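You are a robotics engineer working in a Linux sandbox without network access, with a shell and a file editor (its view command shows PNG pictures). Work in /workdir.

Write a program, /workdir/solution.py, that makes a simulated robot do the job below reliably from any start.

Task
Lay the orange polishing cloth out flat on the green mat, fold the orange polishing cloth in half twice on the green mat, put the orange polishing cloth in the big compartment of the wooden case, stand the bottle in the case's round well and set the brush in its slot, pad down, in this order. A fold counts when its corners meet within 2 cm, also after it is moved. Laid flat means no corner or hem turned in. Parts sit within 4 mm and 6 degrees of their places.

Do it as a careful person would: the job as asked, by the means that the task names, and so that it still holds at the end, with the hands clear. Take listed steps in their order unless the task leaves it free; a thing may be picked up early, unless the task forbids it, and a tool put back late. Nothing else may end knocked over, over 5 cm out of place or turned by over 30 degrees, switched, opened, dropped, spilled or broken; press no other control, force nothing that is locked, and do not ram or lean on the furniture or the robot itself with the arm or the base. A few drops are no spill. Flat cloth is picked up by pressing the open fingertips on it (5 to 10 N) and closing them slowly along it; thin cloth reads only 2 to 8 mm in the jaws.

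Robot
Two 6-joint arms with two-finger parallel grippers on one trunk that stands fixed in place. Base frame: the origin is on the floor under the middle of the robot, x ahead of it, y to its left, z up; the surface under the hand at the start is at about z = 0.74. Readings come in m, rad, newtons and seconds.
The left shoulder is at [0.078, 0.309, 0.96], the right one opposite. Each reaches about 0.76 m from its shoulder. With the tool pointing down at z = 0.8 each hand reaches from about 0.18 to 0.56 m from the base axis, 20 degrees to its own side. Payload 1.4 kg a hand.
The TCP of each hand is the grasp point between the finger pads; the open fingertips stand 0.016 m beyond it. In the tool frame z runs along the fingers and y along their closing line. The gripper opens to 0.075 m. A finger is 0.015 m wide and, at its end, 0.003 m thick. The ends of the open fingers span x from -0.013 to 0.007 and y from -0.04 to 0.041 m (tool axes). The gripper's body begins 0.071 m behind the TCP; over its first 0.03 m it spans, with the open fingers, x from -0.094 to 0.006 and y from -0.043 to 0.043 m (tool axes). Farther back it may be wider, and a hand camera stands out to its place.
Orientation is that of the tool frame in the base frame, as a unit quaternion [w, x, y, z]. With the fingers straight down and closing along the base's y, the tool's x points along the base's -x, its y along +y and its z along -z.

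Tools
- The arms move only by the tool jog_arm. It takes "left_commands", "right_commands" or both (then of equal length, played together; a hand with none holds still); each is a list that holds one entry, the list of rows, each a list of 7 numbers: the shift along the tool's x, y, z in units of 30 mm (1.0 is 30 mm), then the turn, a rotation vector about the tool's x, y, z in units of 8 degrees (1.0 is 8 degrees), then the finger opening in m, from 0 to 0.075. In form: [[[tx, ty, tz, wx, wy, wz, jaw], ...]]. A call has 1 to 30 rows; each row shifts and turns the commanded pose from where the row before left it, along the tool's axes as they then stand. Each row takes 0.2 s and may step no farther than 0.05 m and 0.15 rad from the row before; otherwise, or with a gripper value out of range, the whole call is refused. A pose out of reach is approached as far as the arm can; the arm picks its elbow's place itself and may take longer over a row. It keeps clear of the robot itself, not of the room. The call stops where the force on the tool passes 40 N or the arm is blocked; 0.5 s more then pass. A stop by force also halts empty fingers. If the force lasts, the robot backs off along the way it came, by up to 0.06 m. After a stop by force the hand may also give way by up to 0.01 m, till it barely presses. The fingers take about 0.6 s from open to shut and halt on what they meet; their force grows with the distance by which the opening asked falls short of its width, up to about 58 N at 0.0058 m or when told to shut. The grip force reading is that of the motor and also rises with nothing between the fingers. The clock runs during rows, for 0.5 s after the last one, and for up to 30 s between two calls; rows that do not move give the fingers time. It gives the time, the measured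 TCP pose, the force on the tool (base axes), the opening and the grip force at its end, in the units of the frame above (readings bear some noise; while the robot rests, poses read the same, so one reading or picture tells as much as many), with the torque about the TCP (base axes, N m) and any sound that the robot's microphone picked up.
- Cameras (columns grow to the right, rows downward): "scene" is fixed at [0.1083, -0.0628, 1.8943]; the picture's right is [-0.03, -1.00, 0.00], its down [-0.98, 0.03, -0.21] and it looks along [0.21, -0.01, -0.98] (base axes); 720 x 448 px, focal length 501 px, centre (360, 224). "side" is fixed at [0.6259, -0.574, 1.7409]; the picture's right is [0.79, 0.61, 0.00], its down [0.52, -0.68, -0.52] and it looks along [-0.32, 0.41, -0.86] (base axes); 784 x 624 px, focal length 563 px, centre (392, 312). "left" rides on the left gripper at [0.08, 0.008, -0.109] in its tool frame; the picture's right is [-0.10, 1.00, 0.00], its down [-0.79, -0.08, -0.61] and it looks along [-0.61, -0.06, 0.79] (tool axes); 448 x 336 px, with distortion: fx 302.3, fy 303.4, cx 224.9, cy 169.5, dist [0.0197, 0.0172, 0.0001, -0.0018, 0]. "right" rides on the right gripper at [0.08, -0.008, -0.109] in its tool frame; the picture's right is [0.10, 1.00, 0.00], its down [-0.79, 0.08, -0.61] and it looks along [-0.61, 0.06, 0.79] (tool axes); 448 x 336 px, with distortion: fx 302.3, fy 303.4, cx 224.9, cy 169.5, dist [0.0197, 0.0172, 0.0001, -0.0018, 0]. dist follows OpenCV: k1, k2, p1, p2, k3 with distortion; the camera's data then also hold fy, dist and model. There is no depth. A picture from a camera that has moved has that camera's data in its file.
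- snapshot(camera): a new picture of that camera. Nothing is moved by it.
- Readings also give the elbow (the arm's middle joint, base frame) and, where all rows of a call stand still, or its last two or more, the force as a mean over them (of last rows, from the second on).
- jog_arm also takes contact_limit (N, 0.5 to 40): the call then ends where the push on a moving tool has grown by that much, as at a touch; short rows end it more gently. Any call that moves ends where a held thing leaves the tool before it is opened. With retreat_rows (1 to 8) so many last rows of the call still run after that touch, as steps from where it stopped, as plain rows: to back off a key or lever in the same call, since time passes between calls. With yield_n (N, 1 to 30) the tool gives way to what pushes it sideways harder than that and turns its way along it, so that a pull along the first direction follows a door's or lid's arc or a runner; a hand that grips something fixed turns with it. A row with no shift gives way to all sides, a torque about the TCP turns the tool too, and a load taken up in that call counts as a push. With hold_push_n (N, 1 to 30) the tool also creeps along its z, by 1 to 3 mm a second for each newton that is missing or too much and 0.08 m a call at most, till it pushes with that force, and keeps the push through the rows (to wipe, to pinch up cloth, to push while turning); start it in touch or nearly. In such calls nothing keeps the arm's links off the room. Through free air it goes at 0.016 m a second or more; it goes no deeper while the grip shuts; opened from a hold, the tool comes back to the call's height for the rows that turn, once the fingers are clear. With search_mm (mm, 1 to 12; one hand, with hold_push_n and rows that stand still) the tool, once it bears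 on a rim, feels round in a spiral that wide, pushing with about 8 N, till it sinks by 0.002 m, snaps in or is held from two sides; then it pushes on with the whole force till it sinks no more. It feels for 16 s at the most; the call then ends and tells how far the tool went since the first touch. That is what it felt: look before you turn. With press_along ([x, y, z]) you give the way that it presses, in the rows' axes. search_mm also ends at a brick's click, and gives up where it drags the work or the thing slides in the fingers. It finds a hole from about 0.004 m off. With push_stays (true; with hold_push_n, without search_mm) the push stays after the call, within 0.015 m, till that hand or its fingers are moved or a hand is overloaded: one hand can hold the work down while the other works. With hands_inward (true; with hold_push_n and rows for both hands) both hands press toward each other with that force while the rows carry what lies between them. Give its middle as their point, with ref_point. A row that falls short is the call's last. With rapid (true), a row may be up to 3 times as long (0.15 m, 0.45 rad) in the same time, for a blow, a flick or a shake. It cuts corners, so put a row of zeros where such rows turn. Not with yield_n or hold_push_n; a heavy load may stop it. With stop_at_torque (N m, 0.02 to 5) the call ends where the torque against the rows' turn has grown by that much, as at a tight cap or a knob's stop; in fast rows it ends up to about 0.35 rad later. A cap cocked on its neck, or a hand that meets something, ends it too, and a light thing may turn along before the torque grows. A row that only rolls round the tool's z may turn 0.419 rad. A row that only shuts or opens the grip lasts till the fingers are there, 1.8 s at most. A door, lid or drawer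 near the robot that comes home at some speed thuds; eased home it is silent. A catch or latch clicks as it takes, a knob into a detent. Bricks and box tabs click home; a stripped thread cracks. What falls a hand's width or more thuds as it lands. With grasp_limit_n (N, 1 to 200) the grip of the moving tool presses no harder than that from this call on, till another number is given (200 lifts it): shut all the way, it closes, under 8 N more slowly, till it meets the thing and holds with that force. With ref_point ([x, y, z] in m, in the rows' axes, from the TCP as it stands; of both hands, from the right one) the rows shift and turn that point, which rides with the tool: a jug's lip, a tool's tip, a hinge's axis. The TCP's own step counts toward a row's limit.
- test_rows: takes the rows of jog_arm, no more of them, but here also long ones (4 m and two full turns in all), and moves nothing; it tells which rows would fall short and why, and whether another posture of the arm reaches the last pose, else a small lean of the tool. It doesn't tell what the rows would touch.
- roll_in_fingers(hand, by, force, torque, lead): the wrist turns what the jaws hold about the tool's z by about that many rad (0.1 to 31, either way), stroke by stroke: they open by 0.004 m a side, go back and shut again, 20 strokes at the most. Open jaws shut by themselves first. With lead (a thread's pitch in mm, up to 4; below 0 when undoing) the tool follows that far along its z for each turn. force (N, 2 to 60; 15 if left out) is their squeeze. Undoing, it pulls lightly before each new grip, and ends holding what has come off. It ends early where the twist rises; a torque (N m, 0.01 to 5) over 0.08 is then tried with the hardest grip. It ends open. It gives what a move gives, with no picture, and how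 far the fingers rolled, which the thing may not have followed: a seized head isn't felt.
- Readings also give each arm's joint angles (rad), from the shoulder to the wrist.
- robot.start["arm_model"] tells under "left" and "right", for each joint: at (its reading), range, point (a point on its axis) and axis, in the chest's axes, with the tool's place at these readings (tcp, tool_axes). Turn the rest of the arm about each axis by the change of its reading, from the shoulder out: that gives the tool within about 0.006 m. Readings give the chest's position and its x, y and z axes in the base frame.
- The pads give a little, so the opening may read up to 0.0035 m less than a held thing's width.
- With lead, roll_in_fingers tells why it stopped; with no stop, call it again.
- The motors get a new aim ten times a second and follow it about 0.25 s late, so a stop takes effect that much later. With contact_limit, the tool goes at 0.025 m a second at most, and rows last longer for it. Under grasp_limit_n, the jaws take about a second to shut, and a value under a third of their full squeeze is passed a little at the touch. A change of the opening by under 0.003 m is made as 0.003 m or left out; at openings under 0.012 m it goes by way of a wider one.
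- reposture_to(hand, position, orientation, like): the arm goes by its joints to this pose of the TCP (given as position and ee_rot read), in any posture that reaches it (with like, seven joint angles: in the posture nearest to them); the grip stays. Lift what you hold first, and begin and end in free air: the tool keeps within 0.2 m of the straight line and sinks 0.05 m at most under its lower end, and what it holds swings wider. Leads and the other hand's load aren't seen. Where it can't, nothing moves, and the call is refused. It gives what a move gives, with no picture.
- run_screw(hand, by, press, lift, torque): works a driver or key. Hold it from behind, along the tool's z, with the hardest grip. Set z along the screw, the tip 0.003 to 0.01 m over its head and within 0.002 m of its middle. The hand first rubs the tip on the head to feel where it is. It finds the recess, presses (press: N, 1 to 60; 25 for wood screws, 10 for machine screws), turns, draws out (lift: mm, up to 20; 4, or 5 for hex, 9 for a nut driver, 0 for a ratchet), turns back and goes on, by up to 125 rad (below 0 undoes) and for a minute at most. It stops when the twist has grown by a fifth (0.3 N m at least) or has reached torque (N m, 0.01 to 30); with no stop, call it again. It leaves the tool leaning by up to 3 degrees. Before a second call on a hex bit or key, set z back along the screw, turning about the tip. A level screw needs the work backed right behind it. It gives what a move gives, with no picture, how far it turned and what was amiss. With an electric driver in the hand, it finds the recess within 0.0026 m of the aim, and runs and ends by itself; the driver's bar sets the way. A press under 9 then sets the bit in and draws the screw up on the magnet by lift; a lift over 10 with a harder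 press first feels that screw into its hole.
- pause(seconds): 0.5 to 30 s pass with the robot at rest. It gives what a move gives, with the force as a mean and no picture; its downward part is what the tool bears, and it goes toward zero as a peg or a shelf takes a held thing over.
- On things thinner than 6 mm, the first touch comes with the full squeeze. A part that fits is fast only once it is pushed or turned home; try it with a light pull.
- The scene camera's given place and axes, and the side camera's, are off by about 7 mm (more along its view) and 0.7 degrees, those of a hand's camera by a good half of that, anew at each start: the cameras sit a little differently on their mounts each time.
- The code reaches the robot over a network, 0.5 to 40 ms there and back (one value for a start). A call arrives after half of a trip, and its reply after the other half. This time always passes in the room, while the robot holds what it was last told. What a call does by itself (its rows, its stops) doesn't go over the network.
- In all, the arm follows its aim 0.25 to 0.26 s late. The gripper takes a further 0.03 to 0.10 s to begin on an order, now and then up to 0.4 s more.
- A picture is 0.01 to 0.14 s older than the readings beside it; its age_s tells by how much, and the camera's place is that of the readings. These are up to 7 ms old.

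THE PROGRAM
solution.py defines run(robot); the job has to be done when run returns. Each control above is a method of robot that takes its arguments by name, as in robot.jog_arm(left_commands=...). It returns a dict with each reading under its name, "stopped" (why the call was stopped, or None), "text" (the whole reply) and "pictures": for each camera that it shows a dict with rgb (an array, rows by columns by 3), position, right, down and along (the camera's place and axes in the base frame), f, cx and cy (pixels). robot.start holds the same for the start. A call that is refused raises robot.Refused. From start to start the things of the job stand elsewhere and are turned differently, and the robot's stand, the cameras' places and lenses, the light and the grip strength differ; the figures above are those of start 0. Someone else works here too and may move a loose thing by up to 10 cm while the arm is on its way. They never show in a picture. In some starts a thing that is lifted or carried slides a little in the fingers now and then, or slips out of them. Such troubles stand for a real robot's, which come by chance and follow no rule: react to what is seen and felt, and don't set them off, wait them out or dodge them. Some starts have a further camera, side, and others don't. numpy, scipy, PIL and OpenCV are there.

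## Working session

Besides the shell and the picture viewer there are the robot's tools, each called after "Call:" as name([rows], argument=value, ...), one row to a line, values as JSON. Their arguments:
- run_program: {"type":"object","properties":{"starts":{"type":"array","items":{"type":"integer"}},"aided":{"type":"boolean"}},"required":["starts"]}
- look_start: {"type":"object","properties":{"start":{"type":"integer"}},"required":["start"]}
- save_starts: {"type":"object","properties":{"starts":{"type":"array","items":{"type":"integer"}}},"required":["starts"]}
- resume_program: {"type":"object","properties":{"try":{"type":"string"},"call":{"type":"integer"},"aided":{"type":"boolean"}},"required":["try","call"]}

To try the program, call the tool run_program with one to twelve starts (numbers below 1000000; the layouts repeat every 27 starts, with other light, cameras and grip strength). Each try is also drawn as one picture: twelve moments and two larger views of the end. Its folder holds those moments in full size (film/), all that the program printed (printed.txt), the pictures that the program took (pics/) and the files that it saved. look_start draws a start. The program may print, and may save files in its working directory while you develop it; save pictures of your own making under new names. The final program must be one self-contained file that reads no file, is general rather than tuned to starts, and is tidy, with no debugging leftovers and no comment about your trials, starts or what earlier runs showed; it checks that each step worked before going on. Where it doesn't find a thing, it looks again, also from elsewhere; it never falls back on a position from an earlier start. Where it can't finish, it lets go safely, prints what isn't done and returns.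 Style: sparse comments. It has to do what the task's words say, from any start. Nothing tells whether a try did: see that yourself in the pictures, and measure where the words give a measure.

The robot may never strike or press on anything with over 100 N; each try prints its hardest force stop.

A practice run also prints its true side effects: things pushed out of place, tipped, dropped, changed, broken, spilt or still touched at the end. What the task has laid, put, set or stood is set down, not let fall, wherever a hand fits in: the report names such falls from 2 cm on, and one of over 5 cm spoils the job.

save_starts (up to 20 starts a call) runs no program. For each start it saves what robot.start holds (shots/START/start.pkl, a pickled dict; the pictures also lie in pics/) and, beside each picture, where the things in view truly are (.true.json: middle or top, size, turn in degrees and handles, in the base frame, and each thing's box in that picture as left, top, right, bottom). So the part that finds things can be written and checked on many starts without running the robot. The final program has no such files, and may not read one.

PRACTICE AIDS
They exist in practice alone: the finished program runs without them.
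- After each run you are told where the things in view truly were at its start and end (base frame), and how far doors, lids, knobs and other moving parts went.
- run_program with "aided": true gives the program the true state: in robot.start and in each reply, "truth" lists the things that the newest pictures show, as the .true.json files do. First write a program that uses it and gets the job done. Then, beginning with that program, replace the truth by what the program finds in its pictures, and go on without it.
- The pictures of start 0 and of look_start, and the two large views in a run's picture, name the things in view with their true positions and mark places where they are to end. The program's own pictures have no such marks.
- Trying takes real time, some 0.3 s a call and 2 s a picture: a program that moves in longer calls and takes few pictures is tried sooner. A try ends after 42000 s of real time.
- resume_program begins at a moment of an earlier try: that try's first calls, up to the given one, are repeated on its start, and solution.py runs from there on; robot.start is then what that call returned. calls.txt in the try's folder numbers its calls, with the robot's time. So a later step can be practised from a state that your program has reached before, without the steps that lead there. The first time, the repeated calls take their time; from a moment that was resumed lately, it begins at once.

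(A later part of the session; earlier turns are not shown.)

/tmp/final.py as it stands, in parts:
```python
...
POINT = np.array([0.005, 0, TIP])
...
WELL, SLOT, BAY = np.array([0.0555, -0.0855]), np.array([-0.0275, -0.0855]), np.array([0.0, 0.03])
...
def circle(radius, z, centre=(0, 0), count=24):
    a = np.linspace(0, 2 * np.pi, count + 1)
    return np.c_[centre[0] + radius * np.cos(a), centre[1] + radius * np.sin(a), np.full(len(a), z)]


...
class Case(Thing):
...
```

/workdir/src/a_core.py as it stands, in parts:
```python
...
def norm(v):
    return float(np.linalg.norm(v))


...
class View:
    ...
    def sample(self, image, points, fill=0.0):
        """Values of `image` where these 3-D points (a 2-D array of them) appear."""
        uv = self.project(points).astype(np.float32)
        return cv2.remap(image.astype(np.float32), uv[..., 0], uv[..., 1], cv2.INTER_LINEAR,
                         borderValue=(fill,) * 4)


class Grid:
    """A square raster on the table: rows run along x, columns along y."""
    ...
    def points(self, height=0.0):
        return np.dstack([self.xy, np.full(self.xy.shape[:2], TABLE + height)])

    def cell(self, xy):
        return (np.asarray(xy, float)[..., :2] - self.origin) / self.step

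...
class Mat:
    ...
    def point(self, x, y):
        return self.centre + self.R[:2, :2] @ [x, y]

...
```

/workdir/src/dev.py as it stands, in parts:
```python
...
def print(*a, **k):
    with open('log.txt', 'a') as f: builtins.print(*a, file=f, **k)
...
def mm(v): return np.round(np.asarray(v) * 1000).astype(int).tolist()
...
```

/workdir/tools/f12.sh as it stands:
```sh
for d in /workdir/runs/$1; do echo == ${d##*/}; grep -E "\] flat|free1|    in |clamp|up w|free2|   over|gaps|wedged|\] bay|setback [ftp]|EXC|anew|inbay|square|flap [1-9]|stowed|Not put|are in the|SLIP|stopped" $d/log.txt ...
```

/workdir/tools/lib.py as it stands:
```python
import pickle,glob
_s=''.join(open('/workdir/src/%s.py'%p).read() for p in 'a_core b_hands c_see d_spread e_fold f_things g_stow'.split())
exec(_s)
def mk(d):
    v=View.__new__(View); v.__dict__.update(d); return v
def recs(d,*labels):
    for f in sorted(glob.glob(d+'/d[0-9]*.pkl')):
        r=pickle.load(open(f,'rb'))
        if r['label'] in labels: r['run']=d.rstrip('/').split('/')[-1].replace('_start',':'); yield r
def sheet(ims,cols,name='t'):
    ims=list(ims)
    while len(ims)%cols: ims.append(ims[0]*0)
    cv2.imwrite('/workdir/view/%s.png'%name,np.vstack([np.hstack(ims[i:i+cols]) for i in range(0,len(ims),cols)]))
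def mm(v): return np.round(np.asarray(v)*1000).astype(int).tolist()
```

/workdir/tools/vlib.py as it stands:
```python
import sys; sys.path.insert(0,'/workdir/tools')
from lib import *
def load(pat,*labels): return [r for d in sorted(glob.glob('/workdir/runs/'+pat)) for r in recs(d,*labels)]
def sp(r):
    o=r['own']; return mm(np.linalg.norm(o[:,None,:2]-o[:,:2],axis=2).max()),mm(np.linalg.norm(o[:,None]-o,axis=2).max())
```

Call:
run_program(starts=[162,163,164,167,168,170,171,174,176,178,182,183], aided=true)

```text
start 162: the program ran to its end; ended at 1601 s after 984 calls; force stops 0; side effects: none; picture: runs/266_start162/film.png
truly, at the start (base frame, m): orange polishing cloth middle [0.447, -0.444, 0.756], its own corners [[0.411, -0.342, 0.741], [0.452, -0.416, 0.741], [0.53, -0.51, 0.741], [0.487, -0.414, 0.741]], 26% lying open; green mat top [0.475, -0.155, 0.74], turned -90.0 degrees; big compartment of the wooden case top [0.435, 0.198, 0.75], turned -90.0 degrees; cleaner bottle middle [0.5, 0.435, 0.789], turned -43.0 degrees; record brush middle [0.399, 0.332, 0.76], turned -81.0 degrees; cleaning job tray middle [0.435, 0.21, 0.747], turned -90.0 degrees; wooden case middle [0.435, 0.168, 0.758], turned -90.0 degrees
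truly, at the end (base frame, m): orange polishing cloth middle [0.448, -0.111, 0.745], its own corners [[0.347, -0.251, 0.746], [0.341, -0.041, 0.745], [0.538, 0.043, 0.741], [0.453, -0.157, 0.744]], 69% lying open; green mat top [0.475, -0.155, 0.74], turned -90.0 degrees; big compartment of the wooden case top [0.435, 0.198, 0.75], turned -90.0 degrees; cleaner bottle middle [0.5, 0.435, 0.789], turned -43.0 degrees; record brush middle [0.399, 0.332, 0.76], turned -81.0 degrees; wooden case middle [0.435, 0.168, 0.758], turned -90.0 degrees; cleaning job tray middle [0.435, 0.21, 0.747], turned -90.0 degrees
truly, parts that move: channel one fader slides from 0 (shut) to 70 (open) mm: 0 at the start, 0 to 0 on the way, 0 at the end; channel two fader slides from 0 (shut) to 70 (open) mm: 8 at the start, 8 to 8 on the way, 8 at the end; channel three fader slides from 0 (shut) to 70 (open) mm: 4 at the start, 4 to 4 on the way, 4 at the end; channel four fader slides from 0 (shut) to 70 (open) mm: 0 at the start, 0 to 0 on the way, 0 at the end; channel five fader slides from 0 (shut) to 70 (open) mm: 8 at the start, 8 to 8 on the way, 8 at the end; channel six fader slides from 0 (shut) to 70 (open) mm: 4 at the start, 4 to 4 on the way, 4 at the end

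start 163: the program ran to its end; ended at 469 s after 306 calls; force stops 0; side effects: none; picture: runs/266_start163/film.png
truly, at the start (base frame, m): orange polishing cloth middle [0.497, -0.466, 0.757], its own corners [[0.425, -0.378, 0.741], [0.483, -0.442, 0.741], [0.597, -0.46, 0.741], [0.466, -0.53, 0.741]], 27% lying open; green mat top [0.525, -0.155, 0.74], turned -90.0 degrees; big compartment of the wooden case top [0.485, 0.198, 0.75], turned -90.0 degrees; cleaner bottle middle [0.554, 0.421, 0.789], turned 162.0 degrees; record brush middle [0.449, 0.332, 0.76], turned -81.0 degrees; cleaning job tray middle [0.485, 0.21, 0.747], turned -90.0 degrees; wooden case middle [0.485, 0.168, 0.758], turned -90.0 degrees
truly, at the end (base frame, m): orange polishing cloth middle [0.492, 0.206, 0.753], its own corners [[0.553, 0.149, 0.756], [0.551, 0.145, 0.757], [0.548, 0.146, 0.754], [0.55, 0.144, 0.753]], 27% lying open; green mat top [0.525, -0.155, 0.74], turned -90.0 degrees; big compartment of the wooden case top [0.482, 0.197, 0.75], turned -91.0 degrees; cleaner bottle middle [0.537, 0.082, 0.799], turned 124.0 degrees; record brush middle [0.453, 0.082, 0.765], turned -91.0 degrees; cleaning job tray middle [0.485, 0.21, 0.747], turned -90.0 degrees; wooden case middle [0.481, 0.167, 0.758], turned -91.0 degrees
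truly, parts that move: channel one fader slides from 0 (shut) to 70 (open) mm: 0 at the start, 0 to 0 on the way, 0 at the end; channel two fader slides from 0 (shut) to 70 (open) mm: 8 at the start, 8 to 8 on the way, 8 at the end

start 164: the program ran to its end; ended at 1601 s after 872 calls; force stops 0; side effects: none; picture: runs/266_start164/film.png
truly, at the start (base frame, m): orange polishing cloth middle [0.508, -0.236, 0.757], its own corners [[0.471, -0.147, 0.741], [0.516, -0.216, 0.741], [0.597, -0.288, 0.741], [0.5, -0.174, 0.776]], 23% lying open; green mat top [0.525, -0.005, 0.74], turned -90.0 degrees; big compartment of the wooden case top [0.485, 0.348, 0.75], turned -90.0 degrees; cleaner bottle middle [0.54, 0.547, 0.789], turned 124.0 degrees; record brush middle [0.449, 0.482, 0.76], turned -81.0 degrees; cleaning job tray middle [0.485, 0.36, 0.747], turned -90.0 degrees; wooden case middle [0.485, 0.318, 0.758], turned -90.0 degrees
truly, at the end (base frame, m): orange polishing cloth middle [0.519, -0.01, 0.742], its own corners [[0.392, 0.116, 0.741], [0.644, 0.115, 0.741], [0.647, -0.136, 0.741], [0.4, -0.124, 0.741]], 99% lying open; green mat top [0.525, -0.005, 0.74], turned -90.0 degrees; big compartment of the wooden case top [0.485, 0.348, 0.75], turned -90.0 degrees; cleaner bottle middle [0.54, 0.547, 0.789], turned 124.0 degrees; record brush middle [0.449, 0.482, 0.76], turned -81.0 degrees; cleaning job tray middle [0.485, 0.36, 0.747], turned -90.0 degrees; wooden case middle [0.485, 0.318, 0.758], turned -90.0 degrees; channel one fader middle [0.485, -0.648, 0.789], slid to 0.0 (shut 0.0, open 0.07); channel two fader middle [0.481, -0.678, 0.789], slid to 0.008 (shut 0.0, open 0.07); channel three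 fader middle [0.466, -0.705, 0.789], slid to 0.004 (shut 0.0, open 0.07); channel four fader middle [0.451, -0.731, 0.789], slid to 0.0 (shut 0.0, open 0.07); channel five fader middle [0.447, -0.762, 0.789], slid to 0.008 (shut 0.0, open 0.07); channel six fader middle [0.432, -0.788, 0.789], slid to 0.004 (shut 0.0, open 0.07)
truly, parts that move: channel one fader slides from 0 (shut) to 70 (open) mm: 0 at the start, 0 to 0 on the way, 0 at the end; channel two fader slides from 0 (shut) to 70 (open) mm: 8 at the start, 8 to 8 on the way, 8 at the end; channel three fader slides from 0 (shut) to 70 (open) mm: 4 at the start, 4 to 4 on the way, 4 at the end; channel four fader slides from 0 (shut) to 70 (open) mm: 0 at the start, 0 to 0 on the way, 0 at the end; channel five fader slides from 0 (shut) to 70 (open) mm: 8 at the start, 8 to 8 on the way, 8 at the end; channel six fader slides from 0 (shut) to 70 (open) mm: 4 at the start, 4 to 4 on the way, 4 at the end

start 167: the program ran to its end; ended at 568 s after 362 calls; force stops 0; side effects: none; picture: runs/266_start167/film.png
truly, at the start (base frame, m): orange polishing cloth middle [0.467, -0.252, 0.757], its own corners [[0.46, -0.149, 0.741], [0.478, -0.227, 0.741], [0.525, -0.346, 0.741], [0.504, -0.221, 0.75]], 23% lying open; green mat top [0.475, 0.045, 0.74], turned -90.0 degrees; big compartment of the wooden case top [0.435, 0.398, 0.75], turned -90.0 degrees; cleaner bottle middle [0.495, 0.646, 0.789], turned -20.0 degrees; record brush middle [0.399, 0.532, 0.76], turned -81.0 degrees; cleaning job tray middle [0.435, 0.41, 0.747], turned -90.0 degrees; wooden case middle [0.435, 0.368, 0.758], turned -90.0 degrees
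truly, at the end (base frame, m): orange polishing cloth middle [0.445, 0.407, 0.753], its own corners [[0.502, 0.347, 0.751], [0.502, 0.35, 0.751], [0.504, 0.348, 0.757], [0.506, 0.346, 0.756]], 26% lying open; green mat top [0.475, 0.045, 0.74], turned -90.0 degrees; big compartment of the wooden case top [0.433, 0.397, 0.75], turned -91.0 degrees; cleaner bottle middle [0.486, 0.281, 0.799], turned -59.0 degrees; record brush middle [0.404, 0.282, 0.765], turned -91.0 degrees; cleaning job tray middle [0.435, 0.41, 0.747], turned -90.0 degrees; wooden case middle [0.432, 0.367, 0.758], turned -91.0 degrees; channel one fader middle [0.435, -0.597, 0.789], slid to 0.0 (shut 0.0, open 0.07); channel two fader middle [0.431, -0.628, 0.789], slid to 0.008 (shut 0.0, open 0.07); channel three fader middle [0.416, -0.655, 0.789], slid to 0.004 (shut 0.0, open 0.07); channel four fader middle [0.401, -0.681, 0.789], slid to 0.0 (shut 0.0, open 0.07); channel five fader middle [0.397, -0.712, 0.789], slid to 0.008 (shut 0.0, open 0.07); channel six fader middle [0.382, -0.738, 0.789], slid to 0.004 (shut 0.0, open 0.07); effect fader middle [0.367, -0.764, 0.789], slid to 0.0 (shut 0.0, open 0.07); mixer effect mute button middle [0.385, -0.79, 0.787], slid to -0.0 (shut 0.0, open 0.002); mixer effect right button middle [0.396, -0.794, 0.788], slid to -0.0 (shut 0.0, open 0.002)
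truly, parts that move: channel one fader slides from 0 (shut) to 70 (open) mm: 0 at the start, 0 to 0 on the way, 0 at the end; channel two fader slides from 0 (shut) to 70 (open) mm: 8 at the start, 8 to 8 on the way, 8 at the end; channel three fader slides from 0 (shut) to 70 (open) mm: 4 at the start, 4 to 4 on the way, 4 at the end; channel four fader slides from 0 (shut) to 70 (open) mm: 0 at the start, 0 to 0 on the way, 0 at the end; channel six fader slides from 0 (shut) to 70 (open) mm: 4 at the start, 4 to 4 on the way, 4 at the end; effect fader slides from 0 (shut) to 70 (open) mm: 0 at the start, 0 to 0 on the way, 0 at the end; group fader slides from 0 (shut) to 70 (open) mm: 0 at the start, 0 to 0 on the way, 0 at the end; channel five fader slides from 0 (shut) to 70 (open) mm: 8 at the start, 8 to 8 on the way, 8 at the end

start 168: the program ran to its end; ended at 1600 s after 981 calls; force stops 1, the hardest at 43 N; side effects: none; picture: runs/266_start168/film.png
truly, at the start (base frame, m): orange polishing cloth middle [0.467, -0.399, 0.757], its own corners [[0.415, -0.306, 0.741], [0.476, -0.368, 0.741], [0.572, -0.44, 0.741], [0.403, -0.442, 0.741]], 30% lying open; green mat top [0.475, -0.105, 0.74], turned -90.0 degrees; big compartment of the wooden case top [0.435, 0.248, 0.75], turned -90.0 degrees; cleaner bottle middle [0.499, 0.487, 0.789], turned 25.0 degrees; record brush middle [0.399, 0.382, 0.76], turned -81.0 degrees; cleaning job tray middle [0.435, 0.26, 0.747], turned -90.0 degrees; wooden case middle [0.435, 0.218, 0.758], turned -90.0 degrees
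truly, at the end (base frame, m): orange polishing cloth middle [0.42, -0.072, 0.742], its own corners [[0.363, -0.199, 0.742], [0.364, -0.198, 0.741], [0.358, 0.053, 0.741], [0.355, 0.046, 0.749]], 51% lying open; green mat top [0.475, -0.105, 0.74], turned -90.0 degrees; big compartment of the wooden case top [0.435, 0.248, 0.75], turned -90.0 degrees; cleaner bottle middle [0.499, 0.487, 0.789], turned 25.0 degrees; record brush middle [0.399, 0.382, 0.76], turned -81.0 degrees; wooden case middle [0.435, 0.218, 0.758], turned -90.0 degrees; cleaning job tray middle [0.435, 0.26, 0.747], turned -90.0 degrees
truly, parts that move: channel one fader slides from 0 (shut) to 70 (open) mm: 0 at the start, 0 to 0 on the way, 0 at the end; channel two fader slides from 0 (shut) to 70 (open) mm: 8 at the start, 8 to 8 on the way, 8 at the end; channel three fader slides from 0 (shut) to 70 (open) mm: 4 at the start, 4 to 4 on the way, 4 at the end; channel four fader slides from 0 (shut) to 70 (open) mm: 0 at the start, 0 to 0 on the way, 0 at the end

start 170: the program ran to its end; ended at 545 s after 364 calls; force stops 0; side effects: none; picture: runs/266_start170/film.png
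truly, at the start (base frame, m): orange polishing cloth middle [0.462, -0.384, 0.754], its own corners [[0.44, -0.281, 0.741], [0.47, -0.356, 0.741], [0.56, -0.475, 0.741], [0.374, -0.395, 0.741]], 35% lying open; green mat top [0.425, -0.055, 0.74], turned -90.0 degrees; big compartment of the wooden case top [0.385, 0.298, 0.75], turned -90.0 degrees; cleaner bottle middle [0.453, 0.544, 0.789], turned -13.0 degrees; record brush middle [0.349, 0.432, 0.76], turned -81.0 degrees; cleaning job tray middle [0.385, 0.31, 0.747], turned -90.0 degrees; wooden case middle [0.385, 0.268, 0.758], turned -90.0 degrees
truly, at the end (base frame, m): orange polishing cloth middle [0.392, 0.307, 0.753], its own corners [[0.449, 0.244, 0.752], [0.454, 0.249, 0.752], [0.454, 0.248, 0.751], [0.447, 0.244, 0.756]], 27% lying open; green mat top [0.425, -0.055, 0.74], turned -90.0 degrees; big compartment of the wooden case top [0.383, 0.298, 0.75], turned -90.0 degrees; cleaner bottle middle [0.438, 0.183, 0.799], turned -63.0 degrees; record brush middle [0.355, 0.182, 0.765], turned -90.0 degrees; cleaning job tray middle [0.385, 0.31, 0.747], turned -90.0 degrees; wooden case middle [0.383, 0.268, 0.758], turned -90.0 degrees; channel one fader middle [0.385, -0.697, 0.789], slid to 0.0 (shut 0.0, open 0.07); channel two fader middle [0.381, -0.728, 0.789], slid to 0.008 (shut 0.0, open 0.07); channel three fader middle [0.366, -0.754, 0.789], slid to 0.004 (shut 0.0, open 0.07)
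truly, parts that move: channel one fader slides from 0 (shut) to 70 (open) mm: 0 at the start, 0 to 0 on the way, 0 at the end; channel two fader slides from 0 (shut) to 70 (open) mm: 8 at the start, 8 to 8 on the way, 8 at the end; channel three fader slides from 0 (shut) to 70 (open) mm: 4 at the start, 4 to 4 on the way, 4 at the end; channel four fader slides from 0 (shut) to 70 (open) mm: 0 at the start, 0 to 0 on the way, 0 at the end

start 171: the program ran to its end; ended at 1605 s after 930 calls; force stops 0; side effects: care cloth is still touched; picture: runs/266_start171/film.png
truly, at the start (base frame, m): orange polishing cloth middle [0.479, -0.374, 0.756], its own corners [[0.497, -0.263, 0.741], [0.505, -0.345, 0.741], [0.541, -0.465, 0.741], [0.406, -0.353, 0.741]], 30% lying open; green mat top [0.525, -0.105, 0.74], turned -90.0 degrees; big compartment of the wooden case top [0.485, 0.248, 0.75], turned -90.0 degrees; cleaner bottle middle [0.486, 0.496, 0.789], turned -94.0 degrees; record brush middle [0.449, 0.382, 0.76], turned -81.0 degrees; cleaning job tray middle [0.485, 0.26, 0.747], turned -90.0 degrees; wooden case middle [0.485, 0.218, 0.758], turned -90.0 degrees
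truly, at the end (base frame, m): orange polishing cloth middle [0.494, 0.245, 0.755], its own corners [[0.553, 0.195, 0.752], [0.557, 0.194, 0.751], [0.552, 0.169, 0.752], [0.547, 0.193, 0.758]], 27% lying open; green mat top [0.525, -0.105, 0.74], turned -90.0 degrees; big compartment of the wooden case top [0.485, 0.248, 0.75], turned -90.0 degrees; cleaner bottle middle [0.486, 0.496, 0.789], turned -94.0 degrees; record brush middle [0.449, 0.382, 0.76], turned -81.0 degrees; wooden case middle [0.485, 0.218, 0.758], turned -90.0 degrees; cleaning job tray middle [0.485, 0.26, 0.747], turned -90.0 degrees; channel one fader middle [0.484, -0.748, 0.789], slid to 0.0 (shut 0.0, open 0.07)
truly, parts that move: channel one fader slides from 0 (shut) to 70 (open) mm: 0 at the start, 0 to 0 on the way, 0 at the end

start 174: the program ran to its end; ended at 1600 s after 934 calls; force stops 3, the hardest at 41 N; side effects: care cloth is still touched; picture: runs/266_start174/film.png
truly, at the start (base frame, m): orange polishing cloth middle [0.416, -0.271, 0.757], its own corners [[0.419, -0.165, 0.741], [0.415, -0.247, 0.741], [0.467, -0.361, 0.741], [0.456, -0.253, 0.741]], 25% lying open; green mat top [0.475, -0.005, 0.74], turned -90.0 degrees; big compartment of the wooden case top [0.435, 0.348, 0.75], turned -90.0 degrees; cleaner bottle middle [0.472, 0.583, 0.789], turned -25.0 degrees; record brush middle [0.399, 0.482, 0.76], turned -81.0 degrees; cleaning job tray middle [0.435, 0.36, 0.747], turned -90.0 degrees; wooden case middle [0.435, 0.318, 0.758], turned -90.0 degrees
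truly, at the end (base frame, m): orange polishing cloth middle [0.421, 0.02, 0.743], its own corners [[0.475, 0.171, 0.741], [0.336, 0.045, 0.741], [0.434, -0.16, 0.76], [0.383, 0.034, 0.742]], 48% lying open; green mat top [0.475, -0.005, 0.74], turned -90.0 degrees; big compartment of the wooden case top [0.435, 0.348, 0.75], turned -90.0 degrees; cleaner bottle middle [0.472, 0.583, 0.789], turned -25.0 degrees; record brush middle [0.399, 0.482, 0.76], turned -81.0 degrees; wooden case middle [0.435, 0.318, 0.758], turned -90.0 degrees; cleaning job tray middle [0.435, 0.36, 0.747], turned -90.0 degrees
truly, parts that move: channel one fader slides from 0 (shut) to 70 (open) mm: 0 at the start, 0 to 0 on the way, 0 at the end; channel two fader slides from 0 (shut) to 70 (open) mm: 8 at the start, 8 to 8 on the way, 8 at the end; channel three fader slides from 0 (shut) to 70 (open) mm: 4 at the start, 4 to 4 on the way, 4 at the end; channel four fader slides from 0 (shut) to 70 (open) mm: 0 at the start, 0 to 0 on the way, 0 at the end; channel five fader slides from 0 (shut) to 70 (open) mm: 8 at the start, 8 to 8 on the way, 8 at the end; channel six fader slides from 0 (shut) to 70 (open) mm: 4 at the start, 4 to 4 on the way, 4 at the end; effect fader slides from 0 (shut) to 70 (open) mm: 0 at the start, 0 to 0 on the way, 0 at the end; rack amplifier power switch turns from -13 (shut) to 13 (open) degrees: -13 at the start, -13 to -13 on the way, -13 at the end

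start 176: the program ran to its end; ended at 1356 s after 815 calls; force stops 0; side effects: none; picture: runs/266_start176/film.png
truly, at the start (base frame, m): orange polishing cloth middle [0.465, -0.309, 0.757], its own corners [[0.476, -0.193, 0.741], [0.47, -0.289, 0.741], [0.515, -0.383, 0.744], [0.474, -0.254, 0.773]], 24% lying open; green mat top [0.525, -0.055, 0.74], turned -90.0 degrees; big compartment of the wooden case top [0.485, 0.298, 0.75], turned -90.0 degrees; cleaner bottle middle [0.523, 0.543, 0.789], turned -73.0 degrees; record brush middle [0.449, 0.432, 0.76], turned -81.0 degrees; cleaning job tray middle [0.485, 0.31, 0.747], turned -90.0 degrees; wooden case middle [0.485, 0.268, 0.758], turned -90.0 degrees
truly, at the end (base frame, m): orange polishing cloth middle [0.489, 0.305, 0.753], its own corners [[0.543, 0.24, 0.755], [0.544, 0.239, 0.756], [0.542, 0.246, 0.763], [0.545, 0.244, 0.75]], 27% lying open; green mat top [0.525, -0.055, 0.74], turned -90.0 degrees; big compartment of the wooden case top [0.482, 0.298, 0.75], turned -91.0 degrees; cleaner bottle middle [0.537, 0.183, 0.799], turned -115.0 degrees; record brush middle [0.453, 0.182, 0.765], turned -91.0 degrees; cleaning job tray middle [0.485, 0.31, 0.747], turned -90.0 degrees; wooden case middle [0.482, 0.268, 0.758], turned -91.0 degrees; channel one fader middle [0.484, -0.698, 0.789], slid to 0.0 (shut 0.0, open 0.07); channel two fader middle [0.481, -0.728, 0.789], slid to 0.008 (shut 0.0, open 0.07); channel three fader middle [0.466, -0.755, 0.789], slid to 0.004 (shut 0.0, open 0.07)
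truly, parts that move: channel one fader slides from 0 (shut) to 70 (open) mm: 0 at the start, 0 to 0 on the way, 0 at the end; channel two fader slides from 0 (shut) to 70 (open) mm: 8 at the start, 8 to 8 on the way, 8 at the end; channel three fader slides from 0 (shut) to 70 (open) mm: 4 at the start, 4 to 4 on the way, 4 at the end; channel four fader slides from 0 (shut) to 70 (open) mm: 0 at the start, 0 to 0 on the way, 0 at the end; channel five fader slides from 0 (shut) to 70 (open) mm: 8 at the start, 8 to 8 on the way, 8 at the end; channel six fader slides from 0 (shut) to 70 (open) mm: 4 at the start, 4 to 4 on the way, 4 at the end; effect fader slides from 0 (shut) to 70 (open) mm: 0 at the start, 0 to 0 on the way, 0 at the end

start 178: the program ran to its end; ended at 723 s after 444 calls; force stops 0; side effects: none; picture: runs/266_start178/film.png
truly, at the start (base frame, m): orange polishing cloth middle [0.426, -0.453, 0.755], its own corners [[0.398, -0.351, 0.741], [0.427, -0.417, 0.741], [0.521, -0.516, 0.741], [0.377, -0.472, 0.741]], 26% lying open; green mat top [0.425, -0.105, 0.74], turned -90.0 degrees; big compartment of the wooden case top [0.385, 0.248, 0.75], turned -90.0 degrees; cleaner bottle middle [0.449, 0.489, 0.789], turned -152.0 degrees; record brush middle [0.349, 0.382, 0.76], turned -81.0 degrees; cleaning job tray middle [0.385, 0.26, 0.747], turned -90.0 degrees; wooden case middle [0.385, 0.218, 0.758], turned -90.0 degrees
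truly, at the end (base frame, m): orange polishing cloth middle [0.393, 0.256, 0.753], its own corners [[0.45, 0.194, 0.751], [0.452, 0.194, 0.752], [0.454, 0.195, 0.755], [0.451, 0.196, 0.75]], 27% lying open; green mat top [0.425, -0.105, 0.74], turned -90.0 degrees; big compartment of the wooden case top [0.383, 0.248, 0.75], turned -90.0 degrees; cleaner bottle middle [0.437, 0.133, 0.799], turned 160.0 degrees; record brush middle [0.355, 0.133, 0.765], turned -90.0 degrees; cleaning job tray middle [0.385, 0.26, 0.747], turned -90.0 degrees; wooden case middle [0.383, 0.218, 0.758], turned -90.0 degrees; channel one fader middle [0.385, -0.747, 0.789], slid to 0.0 (shut 0.0, open 0.07); channel two fader middle [0.381, -0.778, 0.789], slid to 0.008 (shut 0.0, open 0.07); channel three fader middle [0.366, -0.804, 0.789], slid to 0.004 (shut 0.0, open 0.07)
truly, parts that move: channel one fader slides from 0 (shut) to 70 (open) mm: 0 at the start, 0 to 0 on the way, 0 at the end; channel two fader slides from 0 (shut) to 70 (open) mm: 8 at the start, 8 to 8 on the way, 8 at the end; channel three fader slides from 0 (shut) to 70 (open) mm: 4 at the start, 4 to 4 on the way, 4 at the end; channel four fader slides from 0 (shut) to 70 (open) mm: 0 at the start, 0 to 0 on the way, 0 at the end; channel five fader slides from 0 (shut) to 70 (open) mm: 8 at the start, 8 to 8 on the way, 8 at the end; channel six fader slides from 0 (shut) to 70 (open) mm: 4 at the start, 4 to 4 on the way, 4 at the end; effect fader slides from 0 (shut) to 70 (open) mm: 0 at the start, 0 to 0 on the way, 0 at the end

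start 182: the program ran to its end; ended at 1601 s after 1020 calls; force stops 0; side effects: none; picture: runs/266_start182/film.png
truly, at the start (base frame, m): orange polishing cloth middle [0.439, -0.395, 0.749], its own corners [[0.407, -0.28, 0.741], [0.433, -0.361, 0.741], [0.535, -0.442, 0.739], [0.401, -0.453, 0.716]], 21% lying open; green mat top [0.425, -0.005, 0.74], turned -90.0 degrees; big compartment of the wooden case top [0.385, 0.348, 0.75], turned -90.0 degrees; cleaner bottle middle [0.468, 0.571, 0.789], turned 158.0 degrees; record brush middle [0.349, 0.482, 0.76], turned -81.0 degrees; cleaning job tray middle [0.385, 0.36, 0.747], turned -90.0 degrees; wooden case middle [0.385, 0.318, 0.758], turned -90.0 degrees
truly, at the end (base frame, m): orange polishing cloth middle [0.408, 0.003, 0.742], its own corners [[0.353, -0.124, 0.741], [0.347, -0.12, 0.741], [0.352, 0.134, 0.741], [0.35, 0.126, 0.741]], 51% lying open; green mat top [0.425, -0.005, 0.74], turned -90.0 degrees; big compartment of the wooden case top [0.385, 0.348, 0.75], turned -90.0 degrees; cleaner bottle middle [0.468, 0.571, 0.789], turned 158.0 degrees; record brush middle [0.349, 0.482, 0.76], turned -81.0 degrees; wooden case middle [0.385, 0.318, 0.758], turned -90.0 degrees; cleaning job tray middle [0.385, 0.36, 0.747], turned -90.0 degrees
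truly, parts that move: channel one fader slides from 0 (shut) to 70 (open) mm: 0 at the start, 0 to 0 on the way, 0 at the end; channel two fader slides from 0 (shut) to 70 (open) mm: 8 at the start, 8 to 8 on the way, 8 at the end; channel three fader slides from 0 (shut) to 70 (open) mm: 4 at the start, 4 to 4 on the way, 4 at the end; channel four fader slides from 0 (shut) to 70 (open) mm: 0 at the start, 0 to 0 on the way, 0 at the end; channel five fader slides from 0 (shut) to 70 (open) mm: 8 at the start, 8 to 8 on the way, 8 at the end; channel six fader slides from 0 (shut) to 70 (open) mm: 4 at the start, 4 to 4 on the way, 4 at the end; effect fader slides from 0 (shut) to 70 (open) mm: 0 at the start, 0 to 0 on the way, 0 at the end

start 183: the program ran to its end; ended at 1603 s after 948 calls; force stops 0; side effects: none; picture: runs/266_start183/film.png
truly, at the start (base frame, m): orange polishing cloth middle [0.498, -0.327, 0.757], its own corners [[0.483, -0.223, 0.741], [0.485, -0.309, 0.741], [0.556, -0.415, 0.741], [0.536, -0.292, 0.741]], 26% lying open; green mat top [0.575, -0.055, 0.74], turned -90.0 degrees; big compartment of the wooden case top [0.535, 0.298, 0.75], turned -90.0 degrees; cleaner bottle middle [0.585, 0.518, 0.789], turned -89.0 degrees; record brush middle [0.499, 0.432, 0.76], turned -81.0 degrees; cleaning job tray middle [0.535, 0.31, 0.747], turned -90.0 degrees; wooden case middle [0.535, 0.268, 0.758], turned -90.0 degrees
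truly, at the end (base frame, m): orange polishing cloth middle [0.461, -0.008, 0.734], its own corners [[0.366, -0.135, 0.694], [0.587, -0.122, 0.741], [0.566, 0.125, 0.754], [0.371, 0.1, 0.684]], 79% lying open; green mat top [0.575, -0.055, 0.74], turned -90.0 degrees; big compartment of the wooden case top [0.535, 0.298, 0.75], turned -90.0 degrees; cleaner bottle middle [0.585, 0.518, 0.789], turned -89.0 degrees; record brush middle [0.499, 0.432, 0.76], turned -81.0 degrees; cleaning job tray middle [0.535, 0.31, 0.747], turned -90.0 degrees; wooden case middle [0.535, 0.268, 0.758], turned -90.0 degrees; channel one fader middle [0.534, -0.698, 0.789], slid to 0.0 (shut 0.0, open 0.07); channel two fader middle [0.531, -0.728, 0.789], slid to 0.008 (shut 0.0, open 0.07)
truly, parts that move: channel one fader slides from 0 (shut) to 70 (open) mm: 0 at the start, 0 to 0 on the way, 0 at the end; channel two fader slides from 0 (shut) to 70 (open) mm: 8 at the start, 8 to 8 on the way, 8 at the end; channel three fader slides from 0 (shut) to 70 (open) mm: 4 at the start, 4 to 4 on the way, 4 at the end; channel four fader slides from 0 (shut) to 70 (open) mm: 0 at the start, 0 to 0 on the way, 0 at the end; channel five fader slides from 0 (shut) to 70 (open) mm: 8 at the start, 8 to 8 on the way, 8 at the end; channel six fader slides from 0 (shut) to 70 (open) mm: 4 at the start, 4 to 4 on the way, 4 at the end; effect fader slides from 0 (shut) to 70 (open) mm: 0 at the start, 0 to 0 on the way, 0 at the end; group fader slides from 0 (shut) to 70 (open) mm: 0 at the start, 0 to 0 on the way, 0 at the end
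```

```bash
cd /workdir; sh tools/f12.sh '266_*'
```

```text
== 266_start162
[261 448s] flat| f1 [[1,-1,1],[6,-255,6],[5,-253,0]]| in37| w22| 0.00| free2 7/12 [[1,0,1],[-1,2,1],[0,-5,11]]| over 1 crease 126 length 253| square 7/12 3| gaps [4, 5, 4]| wedged 0 w31 7/9 [[0,2,1],[-2,-1,1],[5,0,7]]| bay 34/34 [[0,1,0],[27,-4,1],[33,-6,6]]| inbay [76, 80]| square 35/35 10| flap 23|
 ANEW cloth does not lie folded in the case|[442 733s] flat| f1 [[-3,-9,0],[12,-254,1],[11,-254,0]]| in37| w22| 0.00| free2 25/28 [[-2,-8,0],[11,13,12],[4,-4,9]]| over 8 crease 121 length 257| square 25/28 9| flap 13| gaps [33, 32, 35]|
 ANEW corners do not meet|[648 1077s] flat| f1 [[2,-4,1],[9,-252,7],[8,-253,0]]| in37| w22| 0.00| free2 26/45 [[3,-6,1],[16,8,10],[25,7,37]]| over 6 crease 114 length 253| square 26/45 14| gaps [46, 48, 47]|
 ANEW corners do not meet|[843 1385s] flat| f1 [[-4,-2,0],[11,-252,-5],[9,-254,-6]]| in51| w20| 0.00| free2 15/19 [[-4,-1,1],[8,-3,1],[10,4,13]]| over -2 crease 119 length 251| square 15/19 8| gaps [24, 23, 25]|
 ANEW corners do not meet|Not put away: the cloth, the bottle and the brush (dev limit).|
== 266_start163
 slip|[133 202s] flat| setback fold_once the cloth was out of reach| f1 [[2,-2,0],[-3,-250,-1],[-3,-254,-2]]| in49| w19| 0.00| free2 8/8 [[2,-2,1],[0,2,6],[-3,-5,3]]| over 1 crease 127 length 254| square 8/8 4| gaps [12, 12, 11]| wedged 0 w27 6/6 [[2,2,0],[-1,-1,3],[5,-3,2]]| bay 5/5 [[1,2,1],[0,-1,4],[4,-2,3]]| inbay [78, 77]| square 6/7 6| gaps [3, 4, 3]|[274 420s] stowed|[300 461s] stowed| inbay [76, 76]|The cloth, the bottle and the brush are in the case.|
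== 266_start164
[218 382s] flat| f1 [[4,5,4],[-3,-247,-2],[0,-254,-2]]| in51| w20| 0.00| free2 15/16 [[5,4,5],[-1,-10,2],[1,-10,3]]| over 0 crease 128 length 254| square 15/16 4| gaps [15, 16, 15]| wedged 0 w31 9/9 [[-3,4,3],[5,-1,2],[5,0,3]]| bay 33/33 [[-2,3,3],[28,-2,0],[31,0,1]]| inbay [83, 84]| square 33/33 11| gaps [33, 33, 33]|
 ANEW cloth does not lie folded in the case|Not put away: the cloth, the bottle and the brush (dev limit).|
== 266_start167
[191 318s] flat| f1 [[0,6,1],[5,-245,1],[0,-249,0]]| in37| w20| 0.00| free2 12/15 [[0,6,0],[-2,12,5],[2,9,12]]| over 6 crease 113 length 252| square 12/15 4| gaps [10, 9, 11]| wedged 0 w35 11/12 [[-6,0,0],[-11,-2,5],[-8,0,6]]| bay 6/9 [[-3,0,0],[-5,-4,6],[-3,-2,6]]| inbay [79, 79]| square 6/8 6| gaps [3, 3, 3]|[330 519s] stowed|[356 561s] stowed| inbay [80, 80]|The cloth, the bottle and the brush are in the case.|
== 266_start168
 ! stopped 73 row 4 (left hand): the force on the tool passe|[132 196s] flat| f1 [[-1,2,0],[1,-250,1],[0,-254,0]]| in37| w16| 0.00| free2 14/19 [[-1,3,0],[-3,2,3],[-6,-10,13]]| over 3 crease 123 length 255| square 14/19 6| gaps [5, 5, 6]| wedged 0 w32 12/13 [[-3,-1,0],[-1,-2,1],[9,-5,5]]| bay 24/25 [[15,-5,0],[17,-3,2],[24,-4,5]]| inbay [79, 74]| square 24/25 6| gaps [27, 27, 27]|
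 ANEW cloth does not lie folded in the case|[323 478s] flat| f1 [[-1,-5,0],[4,-255,1],[3,-255,0]]| in45| w18| 0.00| free2 19/19 [[-2,-4,0],[15,2,5],[3,-13,2]]| over 2 crease 123 length 255| square 19/19 4| gaps [25, 25, 25]|
 ANEW corners do not meet|[694 1171s] flat| setback fold_once the pinch missed the middle| f1 [[-3,-5,6],[4,-256,3],[2,-251,0]]| in60| w16| 0.67| MISS| in56| w16| 0.67| MISS| in60| w16| 0.67| MISS| in60| w18| 0.67| MISS| in37| w21| 0.00| free2 41/42 [[-9,-17,6],[22,10,0],[8,-9,15]]| over 4 crease 121 length 260| square 41/42 7| gaps [41, 42, 41]|
 ANEW corners do not meet|[957 1564s] flat| f1 [[-3,-7,8],[5,-252,1],[6,-251,0]]|Not put away: the cloth, the bottle and the brush (dev limit).|
== 266_start170
 slip|[165 260s] flat| f1 [[0,-4,1],[3,-252,1],[1,-255,0]]| in57| w15| 1.00| MISS| in41| w22| 0.00| free2 14/15 [[-1,-3,1],[8,8,6],[6,2,12]]| over 5 crease 116 length 254| square 14/15 7| gaps [36, 19, 19]| wedged 0 w33 13/13 [[3,0,1],[-8,7,3],[-4,6,8]]| bay 10/11 [[1,0,1],[-5,6,1],[-5,8,5]]| inbay [74, 78]| square 9/10 5| gaps [10, 10, 10]|[332 498s] stowed|[358 538s] stowed| inbay [75, 79]|The cloth, the bottle and the brush are in the case.|
== 266_start171
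[193 333s] flat| setback fold_once the pinch missed the middle| setback fold_once the pinch missed the middle| setback fold_once the pinch missed the middle| setback fold_once the pinch missed the middle| setback fold_once the pinch missed the middle| setback fold_once the pinch missed the middle| setback fold_once the pinch missed the middle|
 ANEW hands did not get hold of the cloth|[359 640s] flat| f1 [[-1,-6,10],[-2,-257,0],[-6,-251,0]]| in60| w17| 0.67| MISS| in60| w17| 0.67| MISS| in60| w13| 0.67| MISS| in60| w20| 0.00| free2 20/21 [[-2,-5,8],[16,3,3],[2,-9,13]]| over 0 crease 127 length 252| square 20/21 5| gaps [20, 21, 21]|
 ANEW corners do not meet|[810 1416s] flat| f1 [[3,2,1],[-2,-250,1],[-5,-253,0]]| in54| w20| 0.00| free2 8/10 [[1,2,0],[7,2,2],[3,-5,7]]| over 1 crease 126 length 250| square 8/10 4| gaps [6, 6, 6]| wedged 0 w30 9/9 [[-2,1,0],[-1,5,1],[7,2,3]]| bay 30/30 [[24,-4,-4],[25,-1,-3],[30,-1,1]]| inbay [85, 82]| square 30/30 13| gaps [29, 29, 29]|
 ANEW cloth does not lie folded in the case|Not put away: the cloth, the bottle and the brush (dev limit).|
== 266_start174
 ! stopped 146 row 3 (left hand): the force on the tool pass| ! stopped 241 row 3 (right hand): the force on the tool pas|[255 420s] flat| f1 [[-2,-7,-2],[1,-255,1],[1,-254,0]]| in47| w19| 0.00| free2 24/28 [[-1,-6,1],[11,15,1],[12,-3,23]]| over 9 crease 120 length 257| square 24/28 8| gaps [57, 30, 30]|
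 ANEW corners do not meet| ! stopped 341 row 4 (left hand): the force on the tool pass|[500 817s] flat| f1 [[-2,1,1],[1,-249,-3],[3,-249,-3]]| in37| w19| 0.00| free2 9/10 [[-1,-2,0],[-7,-4,6],[-4,-8,2]]| over 1 crease 126 length 256| square 9/10 4| gaps [6, 6, 6]| wedged 0 w30 13/13 [[2,-1,0],[4,-7,4],[12,-6,0]]| bay 32/32 [[18,-13,-10],[22,-14,-3],[28,-15,-5]]| inbay [83, 75]| square 32/33 10| gaps [36, 31, 34]|
 ANEW cloth does not lie folded in the case| slip|[860 1472s] flat| f1 [[-6,-10,9],[-20,-258,13],[-25,-255,0]]|
 ANEW cloth lies askew|Not put away: the cloth, the bottle and the brush (dev limit).|
== 266_start176
[144 219s] flat| f1 [[10,23,1],[-19,-232,6],[-12,-242,0]]|
 ANEW cloth lies askew|[395 692s] flat| f1 [[3,-6,1],[-1,-256,3],[-1,-254,2]]| in48| w16| 1.00| MISS| in49| w20| 0.00| free2 14/16 [[0,-3,1],[11,6,8],[5,-3,7]]| over 0 crease 124 length 252| square 14/16 6| gaps [20, 20, 21]|
 ANEW corners do not meet|[645 1104s] flat| f1 [[2,7,7],[-3,-247,4],[-2,-250,0]]| in52| w20| 0.00| free2 10/16 [[2,7,4],[5,9,5],[3,0,16]]| over 0 crease 128 length 255| square 10/16 4| gaps [8, 9, 9]| wedged 0 w36 8/14 [[-6,2,4],[-7,3,5],[0,4,13]]| bay 6/13 [[-3,1,5],[-4,1,6],[2,2,13]]| inbay [77, 78]| square 7/13 4| gaps [9, 9, 10]|[783 1312s] stowed|[809 1349s] stowed| inbay [76, 77]|The cloth, the bottle and the brush are in the case.|
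== 266_start178
[264 456s] flat| f1 [[3,5,7],[2,-240,17],[-1,-255,2]]| in37| w20| 0.00| free2 7/12 [[2,4,0],[5,5,0],[0,6,10]]| over 0 crease 129 length 258| square 7/12 6| gaps [12, 3, 12]| wedged 0 w40 7/9 [[-3,1,0],[-6,2,0],[-3,-4,6]]| bay 3/5 [[-1,1,1],[-1,-1,2],[-1,-2,5]]| inbay [75, 78]| square 3/5 5| gaps [3, 4, 4]|[400 655s] stowed|[438 716s] stowed| inbay [74, 77]|The cloth, the bottle and the brush are in the case.|
== 266_start182
[280 474s] flat| f1 [[-1,1,0],[3,-254,0],[2,-252,0]]| in37| w22| 0.00| free2 25/25 [[-2,0,1],[12,21,2],[7,8,18]]| over 16 crease 118 length 256| square 25/25 12| gaps [29, 28, 29]|
 ANEW corners do not meet|[439 713s] flat| f1 [[2,-5,16],[-2,-252,7],[-4,-251,7]]| in47| w22| 0.00| free2 19/19 [[-1,-2,5],[13,11,7],[5,-2,4]]| over 10 crease 118 length 257| square 19/19 9| gaps [26, 44, 25]|
 ANEW corners do not meet| ! stopped 552 row 1 (left hand): the arm was blocked (arm n| ! stopped 692 row 9 (left hand): the arm was blocked (arm n|[721 1168s] flat| f1 [[0,-10,1],[1,-256,1],[1,-253,0]]| in60| w15| 1.00| MISS| in54| w15| 1.00| MISS| in60| w19| 0.00| free2 22/22 [[-1,-6,0],[18,0,5],[3,-16,9]]| over 0 crease 127 length 253| square 22/22 5| gaps [26, 25, 26]|
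 ANEW corners do not meet|[922 1462s] flat| f1 [[-3,-9,0],[0,-258,0],[-2,-254,0]]| in60| w15| 1.00| MISS| in56| w15| 1.00| MISS| in56| w19| 1.00| MISS|Not put away: the cloth, the bottle and the brush (dev limit).|
== 266_start183
[130 195s] flat| setback fold_once the cloth was out of reach| setback fold_once the pinch missed the middle|
 ANEW cloth lies askew|[174 254s] flat| setback fold_once the cloth was out of reach| setback fold_once the cloth was out of reach| setback fold_once the pinch missed the middle|
 ANEW cloth lies askew|[227 325s] flat| setback fold_once the cloth was out of reach| setback fold_once the pinch missed the middle|
 ANEW cloth lies askew|[271 387s] flat| setback fold_once the cloth was out of reach| setback fold_once the cloth was out of reach| setback fold_once the pinch missed the middle|
 ANEW cloth lies askew|[324 457s] flat| setback fold_once the cloth was out of reach| setback fold_once the cloth was out of reach| f1 [[-1,3,10],[7,-251,1],[9,-250,0]]| in37| w18| 0.00| free2 26/33 [[-1,3,5],[6,11,10],[9,-15,28]]| over 6 crease 120 length 255| square 26/33 5| gaps [45, 48, 49]|
 ANEW corners do not meet|[718 1220s] flat| setback fold_once the cloth was out of reach| setback fold_once the cloth was out of reach| f1 [[1,2,0],[3,-246,14],[0,-248,5]]| in49| w21| 0.00| free2 17/17 [[1,2,0],[12,12,0],[1,0,3]]| over 5 crease 121 length 252| square 17/17 8| gaps [54, 47, 55]|
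 ANEW corners do not meet|Not put away: the cloth, the bottle and the brush (dev limit).|
```

```bash
cd /workdir/tools; cat > f21.py <<'E'
from vlib import *
ims=[]
for d in sorted(glob.glob('/workdir/runs/'+sys.argv[1])):
    R=list(recs(d,'bay','f'))
    for i,r in enumerate(R):
        if r['label']!='bay' or i<2 or R[i-1]['label']!='f' or r['n']-R[i-1]['n']>14: continue
        case=Case(*r['case']); v=mk(r['views'][0]); g=Grid(case.point(BAY),0.1,0.2/223); im=np.clip(v.sample(v.rgb[...,::-1],g.points(0.014))[::-1,::-1]*1.3,0,255).astype(np.uint8).copy()
        for p in 223-g.cell(r['own']): cv2.circle(im,(int(p[1]),int(p[0])),2,(255,0,0),-1)
        cv2.putText(im,'%s s%d'%(r['run'],sp(r)[0]),(3,12),0,0.45,(255,255,255),1)
        ims.append(np.hstack([cv2.resize(q['views'][0]['rgb'][...,::-1],(299,224)) for q in R[i-2:i]]+[im]))
        w=R[i-2]; t=w['views'][0]['tool']; t2=R[i-1]['views'][0]['tool']
        print(r['run'],sp(r),'from grip',mm(np.linalg.norm(w['own'][:,:2]-(t[0]+t[1]@POINT)[:2],axis=1)),mm(np.linalg.norm(R[i-1]['own'][:,:2]-(t2[0]+t2[1]@POINT)[:2],axis=1)),mm(w['own'][:,:2].mean(0)-(t[0]+t[1]@POINT)[:2]),mm(R[i-1]['own'][:,:2].mean(0)-(t2[0]+t2[1]@POINT)[:2]))
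sheet(ims,2)
E
python3 f21.py '266_*'
```

```text
266:162 (35, 35) from grip [118, 122, 115, 119] [140, 120, 116, 141] [73, -93] [69, -109]
266:163 (6, 7) from grip [116, 119, 115, 118] [116, 119, 116, 118] [70, -94] [68, -96]
266:164 (33, 33) from grip [115, 116, 119, 119] [117, 120, 141, 141] [73, -92] [79, -103]
266:167 (6, 8) from grip [116, 111, 118, 121] [117, 114, 118, 121] [70, -93] [74, -91]
266:168 (24, 25) from grip [116, 123, 123, 120] [115, 121, 123, 133] [44, -112] [68, -102]
266:170 (9, 10) from grip [120, 115, 117, 117] [118, 117, 118, 117] [70, -94] [67, -96]
266:171 (30, 30) from grip [116, 119, 118, 111] [118, 121, 139, 114] [60, -99] [67, -103]
266:174 (32, 33) from grip [112, 119, 116, 117] [115, 119, 121, 129] [73, -90] [74, -95]
266:174 (259, 259) from grip [154, 154, 152, 145] [267, 262, 167, 172] [147, -34] [-157, 94]
266:176 (7, 13) from grip [120, 121, 114, 117] [117, 118, 113, 115] [69, -96] [60, -99]
266:178 (3, 5) from grip [118, 119, 120, 116] [120, 121, 121, 119] [68, -96] [69, -99]
```

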